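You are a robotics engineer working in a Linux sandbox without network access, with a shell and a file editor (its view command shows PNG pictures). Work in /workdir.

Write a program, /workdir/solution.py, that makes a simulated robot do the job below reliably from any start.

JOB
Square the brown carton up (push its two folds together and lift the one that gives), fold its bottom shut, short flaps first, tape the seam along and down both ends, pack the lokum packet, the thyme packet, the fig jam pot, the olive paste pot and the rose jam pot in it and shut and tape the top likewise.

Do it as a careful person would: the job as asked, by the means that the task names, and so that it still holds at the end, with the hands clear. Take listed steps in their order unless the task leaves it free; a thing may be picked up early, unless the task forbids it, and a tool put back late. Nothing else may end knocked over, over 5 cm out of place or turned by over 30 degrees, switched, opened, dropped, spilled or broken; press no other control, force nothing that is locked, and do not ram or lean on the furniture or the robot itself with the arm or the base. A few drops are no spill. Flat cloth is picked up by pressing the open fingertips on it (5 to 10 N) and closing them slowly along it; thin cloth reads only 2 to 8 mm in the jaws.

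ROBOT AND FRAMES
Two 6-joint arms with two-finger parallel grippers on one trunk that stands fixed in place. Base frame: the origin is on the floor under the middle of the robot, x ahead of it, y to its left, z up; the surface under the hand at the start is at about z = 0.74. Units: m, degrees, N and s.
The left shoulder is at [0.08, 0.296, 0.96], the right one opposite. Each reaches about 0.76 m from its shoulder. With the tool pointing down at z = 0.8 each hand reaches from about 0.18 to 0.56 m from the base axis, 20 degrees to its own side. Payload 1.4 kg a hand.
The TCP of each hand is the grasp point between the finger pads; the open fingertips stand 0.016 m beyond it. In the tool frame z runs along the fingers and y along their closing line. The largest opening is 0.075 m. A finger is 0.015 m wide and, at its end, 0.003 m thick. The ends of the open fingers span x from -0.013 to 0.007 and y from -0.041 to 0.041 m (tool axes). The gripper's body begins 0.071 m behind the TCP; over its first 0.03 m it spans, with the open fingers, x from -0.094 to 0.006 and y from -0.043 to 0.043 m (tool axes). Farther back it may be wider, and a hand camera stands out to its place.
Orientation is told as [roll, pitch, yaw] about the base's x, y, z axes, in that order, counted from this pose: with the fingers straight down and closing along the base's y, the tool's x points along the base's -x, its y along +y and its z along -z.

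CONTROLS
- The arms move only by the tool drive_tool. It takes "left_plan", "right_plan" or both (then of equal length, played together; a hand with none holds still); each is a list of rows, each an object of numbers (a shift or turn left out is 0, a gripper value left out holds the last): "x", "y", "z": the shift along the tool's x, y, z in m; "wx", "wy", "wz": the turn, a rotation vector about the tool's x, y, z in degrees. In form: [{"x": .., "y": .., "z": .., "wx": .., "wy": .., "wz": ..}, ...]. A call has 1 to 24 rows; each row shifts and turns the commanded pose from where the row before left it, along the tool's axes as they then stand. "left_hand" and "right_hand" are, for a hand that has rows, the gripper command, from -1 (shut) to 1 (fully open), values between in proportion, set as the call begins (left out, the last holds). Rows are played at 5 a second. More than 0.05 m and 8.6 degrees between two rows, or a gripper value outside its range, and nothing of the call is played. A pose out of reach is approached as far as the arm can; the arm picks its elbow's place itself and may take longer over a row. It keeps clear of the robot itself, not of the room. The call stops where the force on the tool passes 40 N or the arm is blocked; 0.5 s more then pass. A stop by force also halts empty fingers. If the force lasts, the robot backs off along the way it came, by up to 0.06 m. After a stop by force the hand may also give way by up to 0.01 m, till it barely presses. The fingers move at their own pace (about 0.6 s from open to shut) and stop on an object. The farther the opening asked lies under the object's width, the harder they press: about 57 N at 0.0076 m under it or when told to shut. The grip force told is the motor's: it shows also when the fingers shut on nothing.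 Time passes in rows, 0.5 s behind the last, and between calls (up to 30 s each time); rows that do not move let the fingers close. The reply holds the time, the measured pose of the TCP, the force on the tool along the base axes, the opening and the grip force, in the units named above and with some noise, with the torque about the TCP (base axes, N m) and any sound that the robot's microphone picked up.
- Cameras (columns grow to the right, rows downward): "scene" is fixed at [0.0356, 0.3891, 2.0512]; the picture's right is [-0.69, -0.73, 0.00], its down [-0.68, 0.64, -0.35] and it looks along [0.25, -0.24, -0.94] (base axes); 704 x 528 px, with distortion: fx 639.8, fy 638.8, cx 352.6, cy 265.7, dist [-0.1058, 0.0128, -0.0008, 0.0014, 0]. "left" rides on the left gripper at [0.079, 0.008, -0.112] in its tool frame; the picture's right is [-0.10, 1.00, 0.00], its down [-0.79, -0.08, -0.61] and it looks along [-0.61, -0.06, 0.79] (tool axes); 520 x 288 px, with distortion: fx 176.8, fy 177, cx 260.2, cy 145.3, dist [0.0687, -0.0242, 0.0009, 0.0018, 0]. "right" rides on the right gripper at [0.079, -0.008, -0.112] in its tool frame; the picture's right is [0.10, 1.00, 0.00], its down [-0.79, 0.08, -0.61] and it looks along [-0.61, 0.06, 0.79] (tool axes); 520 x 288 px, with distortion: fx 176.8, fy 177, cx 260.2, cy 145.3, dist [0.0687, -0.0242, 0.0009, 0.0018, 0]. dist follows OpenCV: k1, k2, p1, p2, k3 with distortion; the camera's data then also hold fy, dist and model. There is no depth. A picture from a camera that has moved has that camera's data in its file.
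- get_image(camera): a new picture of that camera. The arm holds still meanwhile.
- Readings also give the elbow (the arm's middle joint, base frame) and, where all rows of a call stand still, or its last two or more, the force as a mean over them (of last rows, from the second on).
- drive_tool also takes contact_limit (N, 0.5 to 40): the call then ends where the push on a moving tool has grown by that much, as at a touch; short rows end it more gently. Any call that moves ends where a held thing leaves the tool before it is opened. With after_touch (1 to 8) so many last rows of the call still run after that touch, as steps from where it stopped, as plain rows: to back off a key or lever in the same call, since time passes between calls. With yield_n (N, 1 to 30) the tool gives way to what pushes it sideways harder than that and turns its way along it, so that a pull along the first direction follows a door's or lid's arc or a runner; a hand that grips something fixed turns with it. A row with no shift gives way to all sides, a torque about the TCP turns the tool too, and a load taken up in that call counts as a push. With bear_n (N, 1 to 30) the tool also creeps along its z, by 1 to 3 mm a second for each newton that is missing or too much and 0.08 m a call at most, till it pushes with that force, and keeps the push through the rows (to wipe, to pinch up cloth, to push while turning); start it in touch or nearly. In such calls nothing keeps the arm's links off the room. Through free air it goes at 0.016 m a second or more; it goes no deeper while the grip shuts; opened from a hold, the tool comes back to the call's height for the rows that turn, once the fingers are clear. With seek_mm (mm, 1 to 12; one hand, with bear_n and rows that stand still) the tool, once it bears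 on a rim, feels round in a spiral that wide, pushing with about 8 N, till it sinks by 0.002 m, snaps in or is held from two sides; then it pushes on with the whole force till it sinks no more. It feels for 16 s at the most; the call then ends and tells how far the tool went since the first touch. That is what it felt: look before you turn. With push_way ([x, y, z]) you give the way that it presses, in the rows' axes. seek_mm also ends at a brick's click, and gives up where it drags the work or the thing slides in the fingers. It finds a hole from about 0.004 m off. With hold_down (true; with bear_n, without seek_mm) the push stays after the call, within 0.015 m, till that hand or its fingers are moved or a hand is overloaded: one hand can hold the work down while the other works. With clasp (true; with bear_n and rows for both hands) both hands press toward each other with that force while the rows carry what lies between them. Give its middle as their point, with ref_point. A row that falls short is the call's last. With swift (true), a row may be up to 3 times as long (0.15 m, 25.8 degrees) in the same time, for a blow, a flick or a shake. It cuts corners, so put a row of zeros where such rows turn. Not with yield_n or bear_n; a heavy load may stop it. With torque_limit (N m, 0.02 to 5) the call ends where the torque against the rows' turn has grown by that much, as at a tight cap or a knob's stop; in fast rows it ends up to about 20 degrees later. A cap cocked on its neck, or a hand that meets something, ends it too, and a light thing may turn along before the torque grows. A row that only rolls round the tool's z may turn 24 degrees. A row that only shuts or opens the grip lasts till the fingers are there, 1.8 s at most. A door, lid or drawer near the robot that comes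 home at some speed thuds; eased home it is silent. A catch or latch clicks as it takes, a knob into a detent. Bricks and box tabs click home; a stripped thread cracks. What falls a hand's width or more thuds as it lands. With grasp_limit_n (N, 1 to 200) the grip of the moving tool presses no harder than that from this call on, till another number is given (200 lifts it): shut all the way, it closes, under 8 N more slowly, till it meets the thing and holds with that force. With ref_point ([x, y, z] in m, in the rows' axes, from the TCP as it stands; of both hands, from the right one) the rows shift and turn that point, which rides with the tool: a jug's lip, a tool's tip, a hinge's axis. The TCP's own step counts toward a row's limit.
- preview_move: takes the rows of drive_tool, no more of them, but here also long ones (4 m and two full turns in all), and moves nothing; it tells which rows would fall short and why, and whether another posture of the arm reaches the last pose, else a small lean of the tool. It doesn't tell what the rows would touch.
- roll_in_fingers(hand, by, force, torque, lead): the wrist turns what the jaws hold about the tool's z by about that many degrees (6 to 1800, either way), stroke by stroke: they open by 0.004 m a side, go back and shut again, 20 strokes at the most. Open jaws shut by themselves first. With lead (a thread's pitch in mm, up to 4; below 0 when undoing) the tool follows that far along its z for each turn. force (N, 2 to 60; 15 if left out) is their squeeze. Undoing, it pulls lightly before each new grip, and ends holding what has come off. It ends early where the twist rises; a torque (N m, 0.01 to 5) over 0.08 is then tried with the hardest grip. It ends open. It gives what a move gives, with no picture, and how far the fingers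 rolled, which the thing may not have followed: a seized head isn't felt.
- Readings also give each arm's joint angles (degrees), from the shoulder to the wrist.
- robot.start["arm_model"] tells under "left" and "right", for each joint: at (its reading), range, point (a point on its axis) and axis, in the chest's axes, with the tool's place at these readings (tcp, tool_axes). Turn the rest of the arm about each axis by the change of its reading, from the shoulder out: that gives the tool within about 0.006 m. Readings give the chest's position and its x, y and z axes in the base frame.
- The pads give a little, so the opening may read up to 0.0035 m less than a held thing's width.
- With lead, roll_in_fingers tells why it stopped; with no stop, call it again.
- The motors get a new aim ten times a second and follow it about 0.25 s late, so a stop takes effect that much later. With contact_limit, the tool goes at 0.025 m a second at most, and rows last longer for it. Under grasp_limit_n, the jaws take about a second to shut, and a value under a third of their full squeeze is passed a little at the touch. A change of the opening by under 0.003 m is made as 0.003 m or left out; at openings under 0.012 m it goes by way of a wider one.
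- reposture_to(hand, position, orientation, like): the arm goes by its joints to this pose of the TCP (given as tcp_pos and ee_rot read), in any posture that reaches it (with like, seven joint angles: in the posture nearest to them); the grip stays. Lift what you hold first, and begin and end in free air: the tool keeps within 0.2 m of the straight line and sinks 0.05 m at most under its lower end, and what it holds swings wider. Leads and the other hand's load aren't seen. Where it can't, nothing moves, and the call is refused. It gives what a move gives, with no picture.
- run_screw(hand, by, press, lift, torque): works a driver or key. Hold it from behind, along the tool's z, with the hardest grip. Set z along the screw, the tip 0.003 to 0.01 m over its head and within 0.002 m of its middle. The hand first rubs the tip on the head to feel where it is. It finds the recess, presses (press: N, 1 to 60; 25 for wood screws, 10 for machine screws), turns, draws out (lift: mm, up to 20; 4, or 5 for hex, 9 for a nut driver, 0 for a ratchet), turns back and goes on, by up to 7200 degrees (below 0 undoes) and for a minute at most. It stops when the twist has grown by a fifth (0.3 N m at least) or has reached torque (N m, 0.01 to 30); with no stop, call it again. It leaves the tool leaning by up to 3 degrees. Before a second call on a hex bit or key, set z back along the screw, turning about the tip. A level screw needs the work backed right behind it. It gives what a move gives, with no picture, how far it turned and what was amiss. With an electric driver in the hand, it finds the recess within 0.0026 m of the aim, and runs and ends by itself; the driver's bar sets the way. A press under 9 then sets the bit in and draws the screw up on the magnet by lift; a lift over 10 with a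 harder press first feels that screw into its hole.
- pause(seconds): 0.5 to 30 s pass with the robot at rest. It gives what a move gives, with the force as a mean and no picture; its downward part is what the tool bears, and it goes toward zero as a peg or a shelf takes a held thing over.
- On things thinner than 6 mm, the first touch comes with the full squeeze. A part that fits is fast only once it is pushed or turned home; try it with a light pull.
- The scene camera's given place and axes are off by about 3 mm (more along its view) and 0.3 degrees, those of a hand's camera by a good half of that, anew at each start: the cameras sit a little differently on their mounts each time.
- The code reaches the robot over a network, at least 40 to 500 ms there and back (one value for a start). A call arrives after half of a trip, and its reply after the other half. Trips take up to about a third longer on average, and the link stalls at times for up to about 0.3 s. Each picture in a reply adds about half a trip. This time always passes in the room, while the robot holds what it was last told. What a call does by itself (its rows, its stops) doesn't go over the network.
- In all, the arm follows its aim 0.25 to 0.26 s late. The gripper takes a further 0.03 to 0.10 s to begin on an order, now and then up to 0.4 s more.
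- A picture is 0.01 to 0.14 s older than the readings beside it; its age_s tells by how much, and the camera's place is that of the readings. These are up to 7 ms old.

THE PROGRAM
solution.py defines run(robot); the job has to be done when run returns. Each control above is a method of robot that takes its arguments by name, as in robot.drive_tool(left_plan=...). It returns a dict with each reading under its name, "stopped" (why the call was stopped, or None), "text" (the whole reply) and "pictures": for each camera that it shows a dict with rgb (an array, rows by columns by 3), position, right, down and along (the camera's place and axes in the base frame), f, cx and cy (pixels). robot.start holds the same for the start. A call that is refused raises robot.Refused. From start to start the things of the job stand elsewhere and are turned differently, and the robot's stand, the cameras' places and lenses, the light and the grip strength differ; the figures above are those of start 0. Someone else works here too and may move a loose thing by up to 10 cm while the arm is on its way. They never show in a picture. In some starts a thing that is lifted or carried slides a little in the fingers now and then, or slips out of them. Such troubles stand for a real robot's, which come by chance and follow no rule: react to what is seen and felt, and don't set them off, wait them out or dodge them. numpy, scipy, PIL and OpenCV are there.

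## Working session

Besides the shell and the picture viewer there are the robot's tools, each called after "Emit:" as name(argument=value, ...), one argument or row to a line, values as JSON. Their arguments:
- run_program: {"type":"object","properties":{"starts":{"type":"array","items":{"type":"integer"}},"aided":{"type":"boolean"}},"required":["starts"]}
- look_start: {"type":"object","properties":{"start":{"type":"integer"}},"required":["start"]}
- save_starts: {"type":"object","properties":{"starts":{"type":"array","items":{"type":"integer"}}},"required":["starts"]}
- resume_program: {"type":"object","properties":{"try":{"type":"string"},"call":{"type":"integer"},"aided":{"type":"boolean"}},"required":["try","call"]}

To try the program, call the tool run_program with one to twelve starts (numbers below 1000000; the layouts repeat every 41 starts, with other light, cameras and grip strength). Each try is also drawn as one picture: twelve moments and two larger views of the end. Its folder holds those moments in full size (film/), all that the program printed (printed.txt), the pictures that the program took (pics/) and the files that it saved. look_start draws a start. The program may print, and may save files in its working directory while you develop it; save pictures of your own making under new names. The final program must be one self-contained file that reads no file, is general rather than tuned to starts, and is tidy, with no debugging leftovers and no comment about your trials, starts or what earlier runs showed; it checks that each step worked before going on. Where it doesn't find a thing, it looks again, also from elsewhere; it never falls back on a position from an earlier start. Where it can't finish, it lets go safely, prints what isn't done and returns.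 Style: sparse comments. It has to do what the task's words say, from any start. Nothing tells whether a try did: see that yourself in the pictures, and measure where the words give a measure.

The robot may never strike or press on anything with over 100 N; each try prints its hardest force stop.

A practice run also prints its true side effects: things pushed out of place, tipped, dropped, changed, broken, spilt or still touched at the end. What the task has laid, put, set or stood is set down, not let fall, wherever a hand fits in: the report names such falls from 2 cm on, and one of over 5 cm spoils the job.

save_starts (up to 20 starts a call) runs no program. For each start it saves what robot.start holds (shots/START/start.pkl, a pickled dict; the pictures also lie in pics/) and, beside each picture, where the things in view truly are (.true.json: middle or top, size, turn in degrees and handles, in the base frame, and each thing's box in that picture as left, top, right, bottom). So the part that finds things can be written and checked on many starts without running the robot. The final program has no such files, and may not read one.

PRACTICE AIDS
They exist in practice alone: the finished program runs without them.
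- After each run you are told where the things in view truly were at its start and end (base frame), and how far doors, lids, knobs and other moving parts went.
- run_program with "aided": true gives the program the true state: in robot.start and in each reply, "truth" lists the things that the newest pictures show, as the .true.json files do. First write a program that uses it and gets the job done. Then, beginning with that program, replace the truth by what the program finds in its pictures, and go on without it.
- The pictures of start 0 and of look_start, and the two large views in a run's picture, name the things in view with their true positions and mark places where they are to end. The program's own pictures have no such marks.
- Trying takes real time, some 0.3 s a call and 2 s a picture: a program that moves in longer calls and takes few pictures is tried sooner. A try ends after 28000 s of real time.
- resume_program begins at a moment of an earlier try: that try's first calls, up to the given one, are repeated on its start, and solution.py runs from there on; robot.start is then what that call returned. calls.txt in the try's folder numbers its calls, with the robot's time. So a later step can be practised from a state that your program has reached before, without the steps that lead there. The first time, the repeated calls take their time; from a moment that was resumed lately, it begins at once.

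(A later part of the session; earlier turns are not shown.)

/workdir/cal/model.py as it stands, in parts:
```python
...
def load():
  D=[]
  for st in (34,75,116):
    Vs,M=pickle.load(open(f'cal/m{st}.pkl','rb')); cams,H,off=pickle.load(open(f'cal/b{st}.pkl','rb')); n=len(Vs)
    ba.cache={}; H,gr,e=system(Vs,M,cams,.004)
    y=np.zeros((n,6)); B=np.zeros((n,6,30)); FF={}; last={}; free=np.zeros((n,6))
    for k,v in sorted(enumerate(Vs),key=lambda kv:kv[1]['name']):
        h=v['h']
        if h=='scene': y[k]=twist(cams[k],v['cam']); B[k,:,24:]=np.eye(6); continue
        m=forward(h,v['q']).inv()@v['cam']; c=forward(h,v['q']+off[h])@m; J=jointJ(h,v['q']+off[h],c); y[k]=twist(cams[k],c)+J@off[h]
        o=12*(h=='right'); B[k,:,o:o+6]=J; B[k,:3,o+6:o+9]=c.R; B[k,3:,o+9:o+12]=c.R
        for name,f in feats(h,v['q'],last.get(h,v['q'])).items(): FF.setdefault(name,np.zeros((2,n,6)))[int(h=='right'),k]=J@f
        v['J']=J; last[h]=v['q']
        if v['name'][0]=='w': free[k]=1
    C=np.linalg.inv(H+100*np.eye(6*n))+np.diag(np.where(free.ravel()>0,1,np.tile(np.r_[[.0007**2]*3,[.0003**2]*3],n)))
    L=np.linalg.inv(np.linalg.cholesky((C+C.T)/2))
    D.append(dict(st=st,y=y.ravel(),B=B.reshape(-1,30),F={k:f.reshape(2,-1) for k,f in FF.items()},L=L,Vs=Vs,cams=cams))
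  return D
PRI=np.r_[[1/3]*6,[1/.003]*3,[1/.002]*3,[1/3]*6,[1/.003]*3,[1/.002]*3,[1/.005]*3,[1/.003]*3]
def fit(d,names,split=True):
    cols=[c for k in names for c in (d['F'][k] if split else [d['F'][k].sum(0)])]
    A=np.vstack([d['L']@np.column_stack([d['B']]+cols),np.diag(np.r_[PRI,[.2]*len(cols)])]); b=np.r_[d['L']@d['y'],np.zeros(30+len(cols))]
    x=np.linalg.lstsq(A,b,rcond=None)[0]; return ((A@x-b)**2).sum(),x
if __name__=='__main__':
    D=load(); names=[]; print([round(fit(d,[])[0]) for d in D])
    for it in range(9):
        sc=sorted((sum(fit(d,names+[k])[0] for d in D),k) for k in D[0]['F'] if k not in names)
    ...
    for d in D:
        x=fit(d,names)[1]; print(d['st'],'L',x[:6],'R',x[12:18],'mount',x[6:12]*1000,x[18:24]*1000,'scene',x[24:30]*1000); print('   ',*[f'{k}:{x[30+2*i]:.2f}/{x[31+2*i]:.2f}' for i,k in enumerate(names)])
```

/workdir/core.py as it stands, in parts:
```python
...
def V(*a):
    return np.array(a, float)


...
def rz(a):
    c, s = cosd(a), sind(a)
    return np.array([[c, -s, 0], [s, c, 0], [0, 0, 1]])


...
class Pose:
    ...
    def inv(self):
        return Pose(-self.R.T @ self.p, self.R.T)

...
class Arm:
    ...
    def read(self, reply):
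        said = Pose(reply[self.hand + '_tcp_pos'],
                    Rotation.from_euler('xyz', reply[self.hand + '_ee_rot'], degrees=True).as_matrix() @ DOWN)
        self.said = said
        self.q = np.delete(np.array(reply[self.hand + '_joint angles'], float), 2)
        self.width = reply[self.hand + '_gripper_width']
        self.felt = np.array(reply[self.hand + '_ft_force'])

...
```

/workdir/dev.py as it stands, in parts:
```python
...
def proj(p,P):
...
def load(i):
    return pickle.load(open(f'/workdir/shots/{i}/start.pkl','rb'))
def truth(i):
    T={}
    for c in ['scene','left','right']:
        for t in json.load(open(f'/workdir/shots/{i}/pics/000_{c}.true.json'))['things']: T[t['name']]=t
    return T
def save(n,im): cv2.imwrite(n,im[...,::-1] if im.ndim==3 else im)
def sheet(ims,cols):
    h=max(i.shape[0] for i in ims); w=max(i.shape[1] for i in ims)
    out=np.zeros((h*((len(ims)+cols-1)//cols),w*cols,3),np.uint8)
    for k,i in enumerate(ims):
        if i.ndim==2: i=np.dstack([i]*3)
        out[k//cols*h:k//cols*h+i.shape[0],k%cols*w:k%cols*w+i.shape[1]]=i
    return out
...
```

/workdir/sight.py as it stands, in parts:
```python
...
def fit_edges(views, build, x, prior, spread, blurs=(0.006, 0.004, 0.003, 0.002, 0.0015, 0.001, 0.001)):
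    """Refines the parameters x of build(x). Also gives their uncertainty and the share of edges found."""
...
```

View /workdir/v/a.png

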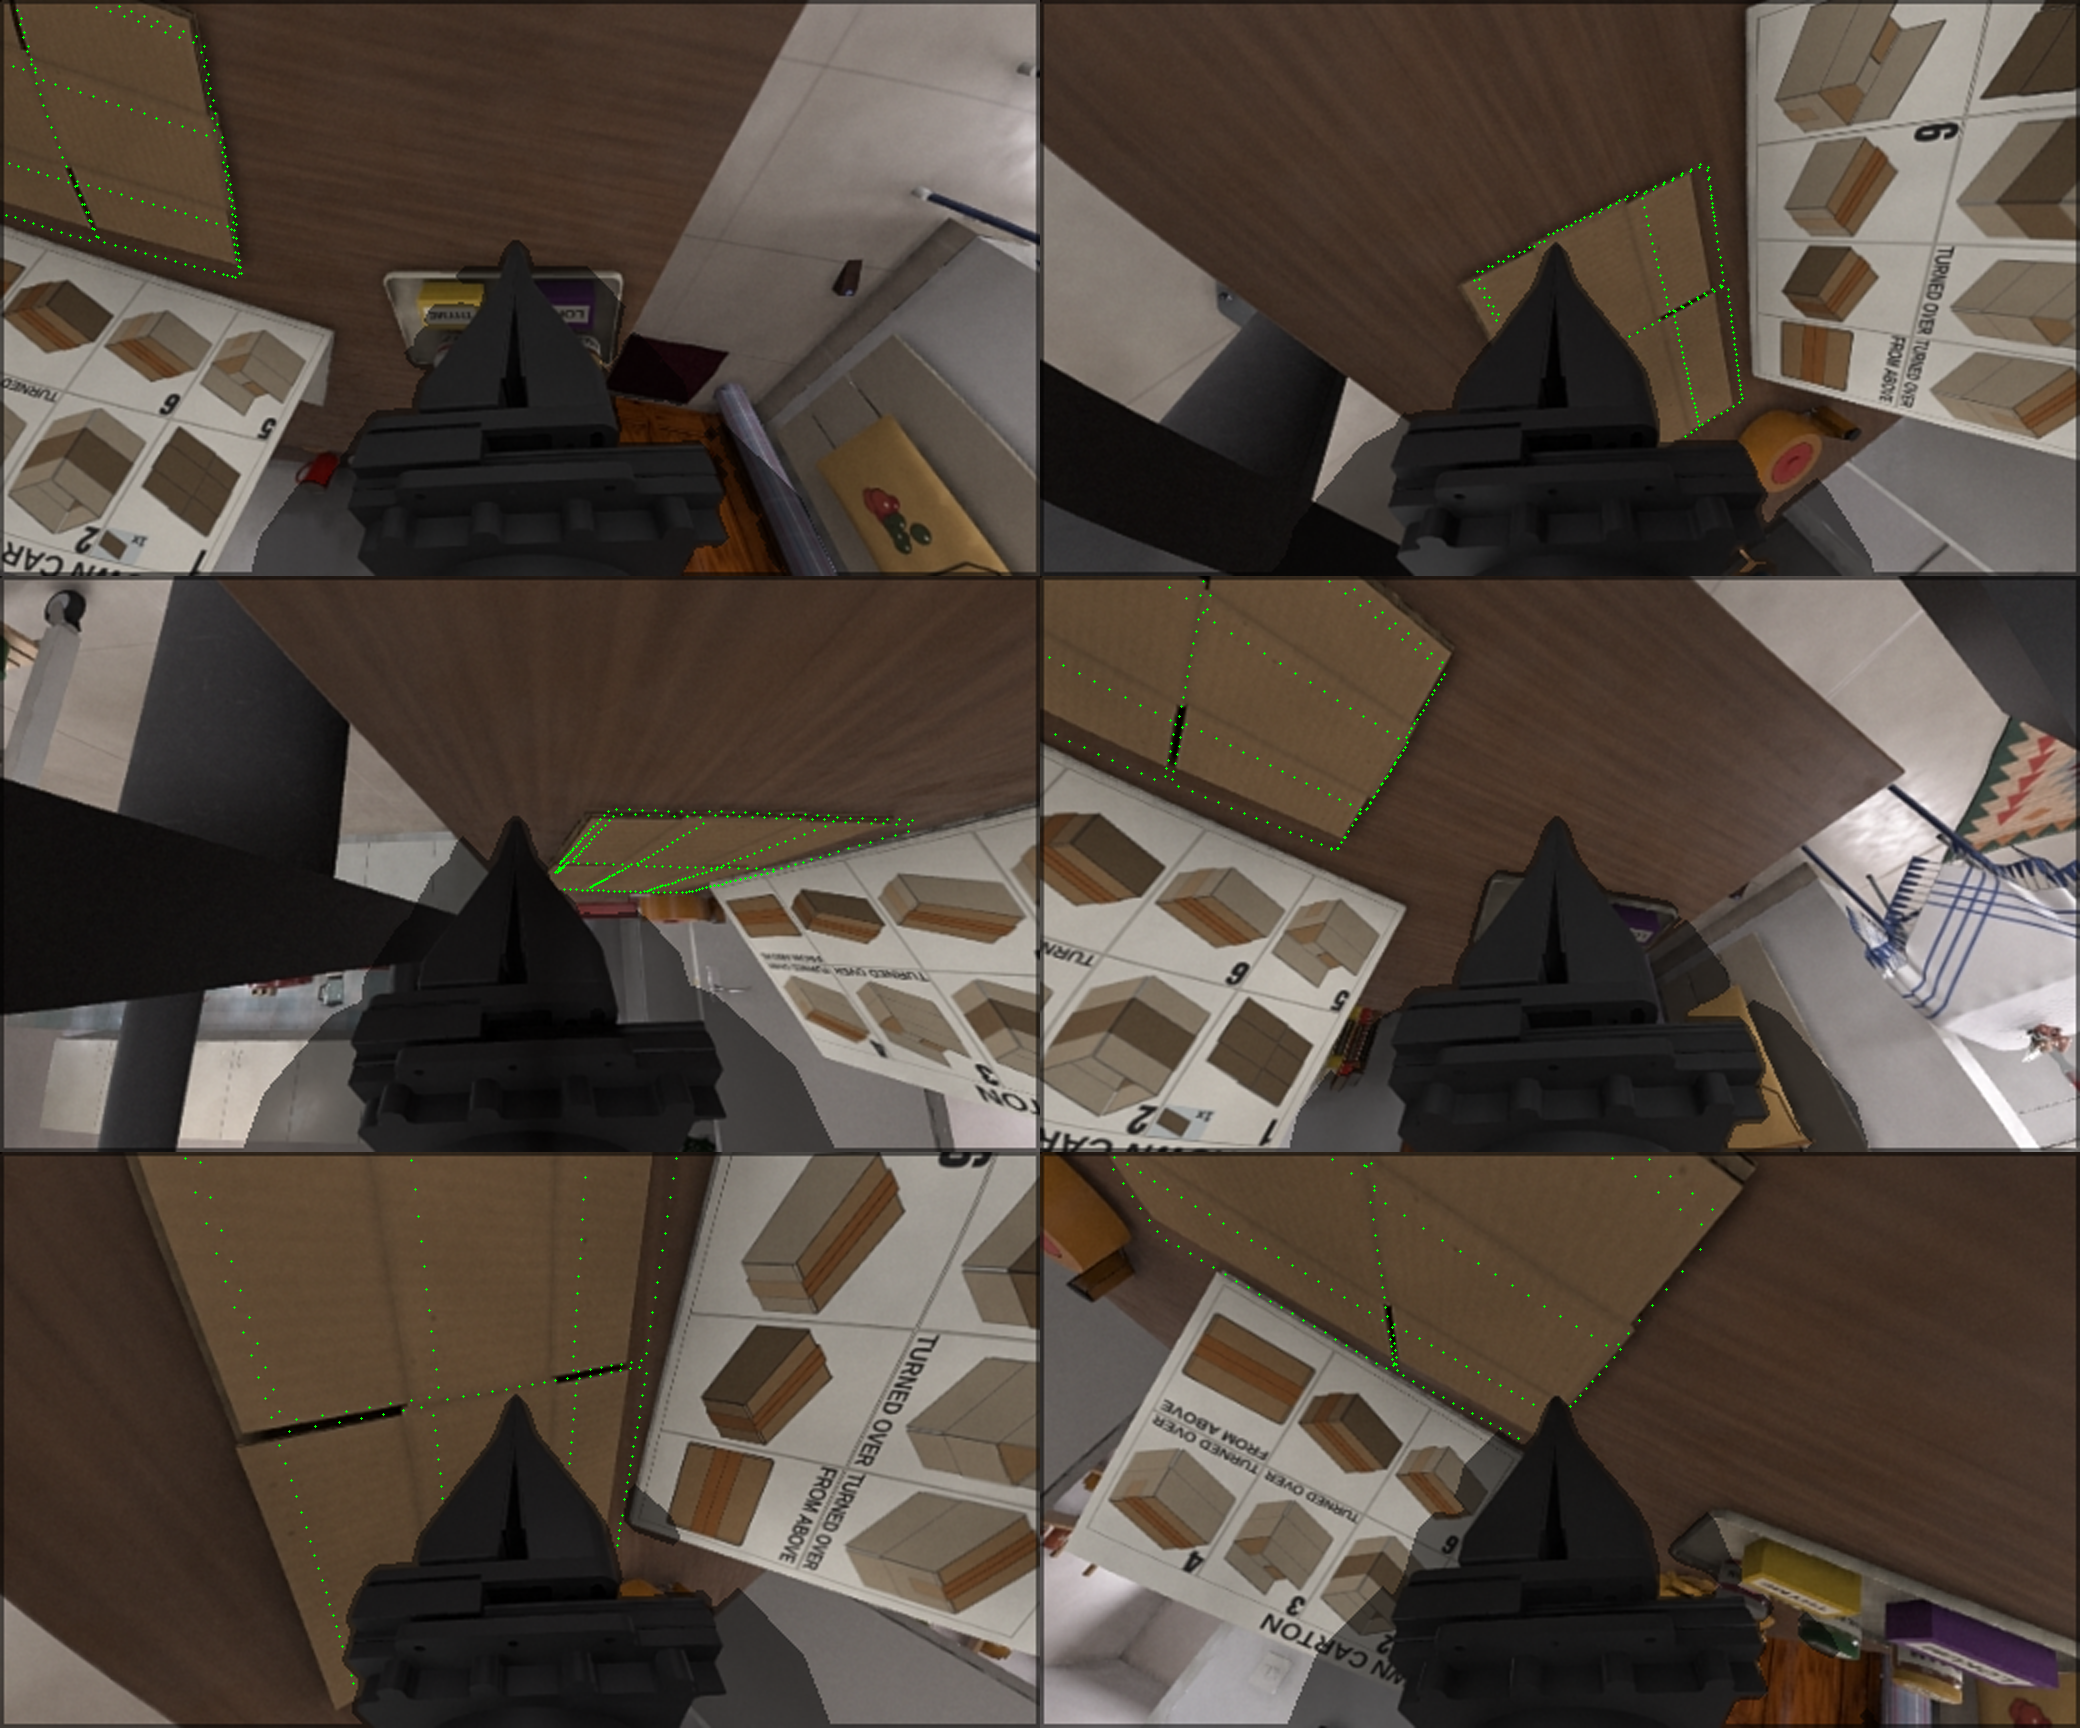

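```bash
cd /workdir && python - <<'E'
import re
s=open('cal/model.py').read()
s=s.replace("B=np.zeros((n,6,30))","B=np.zeros((n,6,40))").replace("B.reshape(-1,30)","B.reshape(-1,40)").replace("B[k,:,24:]=","B[k,:,24:30]=").replace("np.zeros(30+len(cols))","np.zeros(40+len(cols))").replace("x[30+2*i]","x[40+2*i]").replace("x[31+2*i]","x[41+2*i]")
s=s.replace("        for name,f in feats","        o=30+5*(h=='right'); B[k,3:,o:o+3]=np.eye(3); B[k,:3,o+3:o+5]=np.eye(3)[:,:2]; B[k,3:,o+3:o+5]=np.cross(np.eye(3)[:2],c.p-V(.06,.3*SIDE[h],.9)).T\n        for name,f in feats")
s=s.replace("[1/.005]*3,[1/.003]*3]","[1/.005]*3,[1/.003]*3,[1/.015]*3,[1/.01]*2,[1/.015]*3,[1/.01]*2]")
s=s.replace("'scene',x[24:30]*1000)","'scene',x[24:30]*1000,'base',x[30:40]*1000)")
s=s.replace("names=[]; print([round(fit(d,[])[0]) for d in D])","names=['dir0','g1','g2','g3','g4','s3_0.1','s4_0.1']; print([round(fit(d,names)[0]) for d in D])").replace("range(9)","range(5)")
open('cal/model.py','w').write(s)
E
python cal/model.py
```

```text
[696, 766, 578]
[(1725, 'dir1'), (1911, 'dir4'), (1912, 'dir5'), (2005, 's5_0.1')]
[(1581, 'dir4'), (1598, 'dir5'), (1686, 's5_0.1'), (1686, 's5_0.3')]
[(1451, 'dir5'), (1544, 's5_0.1'), (1544, 's5_0.3'), (1545, 'g5')]
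[(1431, 'lin0'), (1434, 'lin1'), (1435, 'sin1_0'), (1436, 'dir3')]
[(1413, 's5_0.3'), (1413, 's5_0.1'), (1414, 'g5'), (1414, 's5_1')]
34 L [-0.01  0.09  0.2   3.27  0.01 -0.69] R [ 0.22  0.08  0.41  2.41  0.67 -1.79] mount [-1.11  2.7   1.79  1.46 -0.31 -2.29] [-0.7   0.47  0.04  0.45  2.35 -0.29] scene [-3.41  6.94  2.39 -1.02 -0.3  -0.52] base [ 8.58  0.43  0.4   3.3  -6.52  6.97  4.35  1.95  2.46 -7.8 ]
    dir0:-0.16/-0.15 g1:0.05/0.05 g2:0.01/-0.00 g3:0.30/0.24 g4:0.36/0.25 s3_0.1:0.16/0.20 s4_0.1:0.15/0.09 dir1:-0.04/-0.05 dir4:-0.04/-0.04 dir5:-0.04/-0.04 lin0:0.03/0.13 s5_0.3:0.60/0.79
75 L [-0.11 -0.16  0.15  3.54  0.03 -0.59] R [ 0.33  0.38  0.13  2.56  0.6  -1.53] mount [ 2.03  0.7  -0.03  1.56  0.14 -3.3 ] [-0.39 -1.54 -1.96  1.74  1.36  4.7 ] scene [-3.44  3.95  1.88 -1.08  0.21  0.51] base [ 8.46 -1.98 -3.12  5.33 -4.54  6.33 -0.43 -0.87  2.48 -9.97]
    dir0:-0.17/-0.13 g1:0.05/0.04 g2:-0.00/-0.01 g3:0.29/0.22 g4:0.28/0.17 s3_0.1:0.15/0.18 s4_0.1:0.11/0.16 dir1:-0.06/-0.06 dir4:-0.06/-0.05 dir5:-0.05/-0.04 lin0:0.04/0.01 s5_0.3:0.01/0.25
116 L [ 0.14  0.16  0.12  3.26  0.03 -0.79] R [ 0.12  0.44  0.06  2.44  0.66 -1.62] mount [-3.37  2.66  1.95  0.31 -1.69 -0.46] [-5.71 -1.62 -1.53  0.23  0.18  1.24] scene [-2.97  9.4   0.62 -1.63 -0.18  0.12] base [ 12.96   0.78  -1.64   2.89  -3.83   9.11   3.36  -0.61   2.34 -10.77]
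    dir0:-0.16/-0.14 g1:0.04/0.04 g2:0.01/0.02 g3:0.25/0.27 g4:0.26/0.03 s3_0.1:0.18/0.15 s4_0.1:0.14/0.18 dir1:-0.05/-0.05 dir4:-0.05/-0.07 dir5:-0.05/-0.04 lin0:0.02/0.02 s5_0.3:0.55/0.16
```

```bash
cd /workdir
rm -f v/a.png; python - <<'E'
from dev import *
from core import *
import glob
ims=[]
print(sorted({truth(i).get('brown carton left wall',{}).get('now') for i in range(40)},key=str))
for i in range(0,40,4):
    T=truth(i); P={k:V(*t['centre']) for k,t in T.items() if k[-3:] in('pot','ket')}
    if len(P)<5: continue
    R=rz(T['lokum packet']['yaw']); m=np.mean(list(P.values()),0); print(i,{k[:3]:(R.T@(p-m)*1000).round()[:2].tolist() for k,p in P.items()},T['thyme packet']['yaw']-T['lokum packet']['yaw'])
def ortho(p,c,z,w,h,res,yaw):
    X_,Y_=np.meshgrid(np.arange(-w/2,w/2,res),-np.arange(-h/2,h/2,res)); P=np.stack([X_,Y_,0*X_],-1)@rz(yaw).T+V(*c,z)
    uv=np.nan_to_num(proj(p,P),nan=-9).astype(np.float32); return cv2.remap(p['rgb'],uv,None,cv2.INTER_CUBIC)
import sys; sys.path.insert(0,'cal')
Vs,M=pickle.load(open('cal/m116.pkl','rb')); cams,H,off=pickle.load(open('cal/b116.pkl','rb'))
def pic(k): p=dict(Vs[k]['p']); c=cams[k]; p.update(position=c.p+V(.014,0,0),right=c.R[:,0],down=c.R[:,1],along=c.R[:,2]); return p
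for c,z,yaw in (((.6,.35),.78,-77),((.514,-.446),.785,7)):
    def sc(k):
        v=cams[k].inv()@V(*c,z); d=cams[k].p-V(*c,z)
        return (v[2]>0 and abs(v[0]/v[2])<1.2 and -.7<v[1]/v[2]<(0 if abs(v[0]/v[2])<.7 else .6))*d[2]/np.linalg.norm(d)**2
    ks=sorted(range(len(Vs)),key=sc)[-2:]+[k for k,v in enumerate(Vs) if v['h']=='scene']
    ims+=[(255*(ortho(pic(k),c,z,.36,.22,.0006,yaw)/255)**.8).astype(np.uint8) for k in ks]
save('v/a.png',sheet(ims,3))
E
```

```text
[2.0]
0 {'lok': [-54.0, -47.0], 'thy': [66.0, -47.0], 'fig': [-84.0, 32.0], 'oli': [-4.0, 31.0], 'ros': [76.0, 31.0]} 0.0
4 {'lok': [-54.0, -47.0], 'thy': [66.0, -47.0], 'fig': [-84.0, 32.0], 'oli': [-4.0, 31.0], 'ros': [76.0, 31.0]} 0.0
8 {'lok': [-54.0, -47.0], 'thy': [66.0, -47.0], 'fig': [-84.0, 31.0], 'oli': [-4.0, 31.0], 'ros': [76.0, 31.0]} 0.0
12 {'lok': [-54.0, -46.0], 'thy': [65.0, -47.0], 'fig': [-84.0, 32.0], 'oli': [-4.0, 32.0], 'ros': [76.0, 30.0]} 0.0
16 {'lok': [-54.0, -47.0], 'thy': [66.0, -47.0], 'fig': [-84.0, 31.0], 'oli': [-4.0, 31.0], 'ros': [76.0, 32.0]} 0.0
20 {'lok': [-54.0, -47.0], 'thy': [66.0, -47.0], 'fig': [-84.0, 31.0], 'oli': [-4.0, 31.0], 'ros': [76.0, 31.0]} 0.0
24 {'lok': [-55.0, -47.0], 'thy': [66.0, -47.0], 'fig': [-83.0, 32.0], 'oli': [-4.0, 31.0], 'ros': [76.0, 31.0]} 0.0
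28 {'lok': [-54.0, -47.0], 'thy': [66.0, -46.0], 'fig': [-84.0, 31.0], 'oli': [-4.0, 31.0], 'ros': [76.0, 32.0]} 0.0
32 {'lok': [-53.0, -47.0], 'thy': [66.0, -47.0], 'fig': [-84.0, 31.0], 'oli': [-4.0, 31.0], 'ros': [76.0, 32.0]} 0.0
36 {'lok': [-54.0, -47.0], 'thy': [66.0, -47.0], 'fig': [-84.0, 31.0], 'oli': [-4.0, 31.0], 'ros': [76.0, 31.0]} 0.0
```

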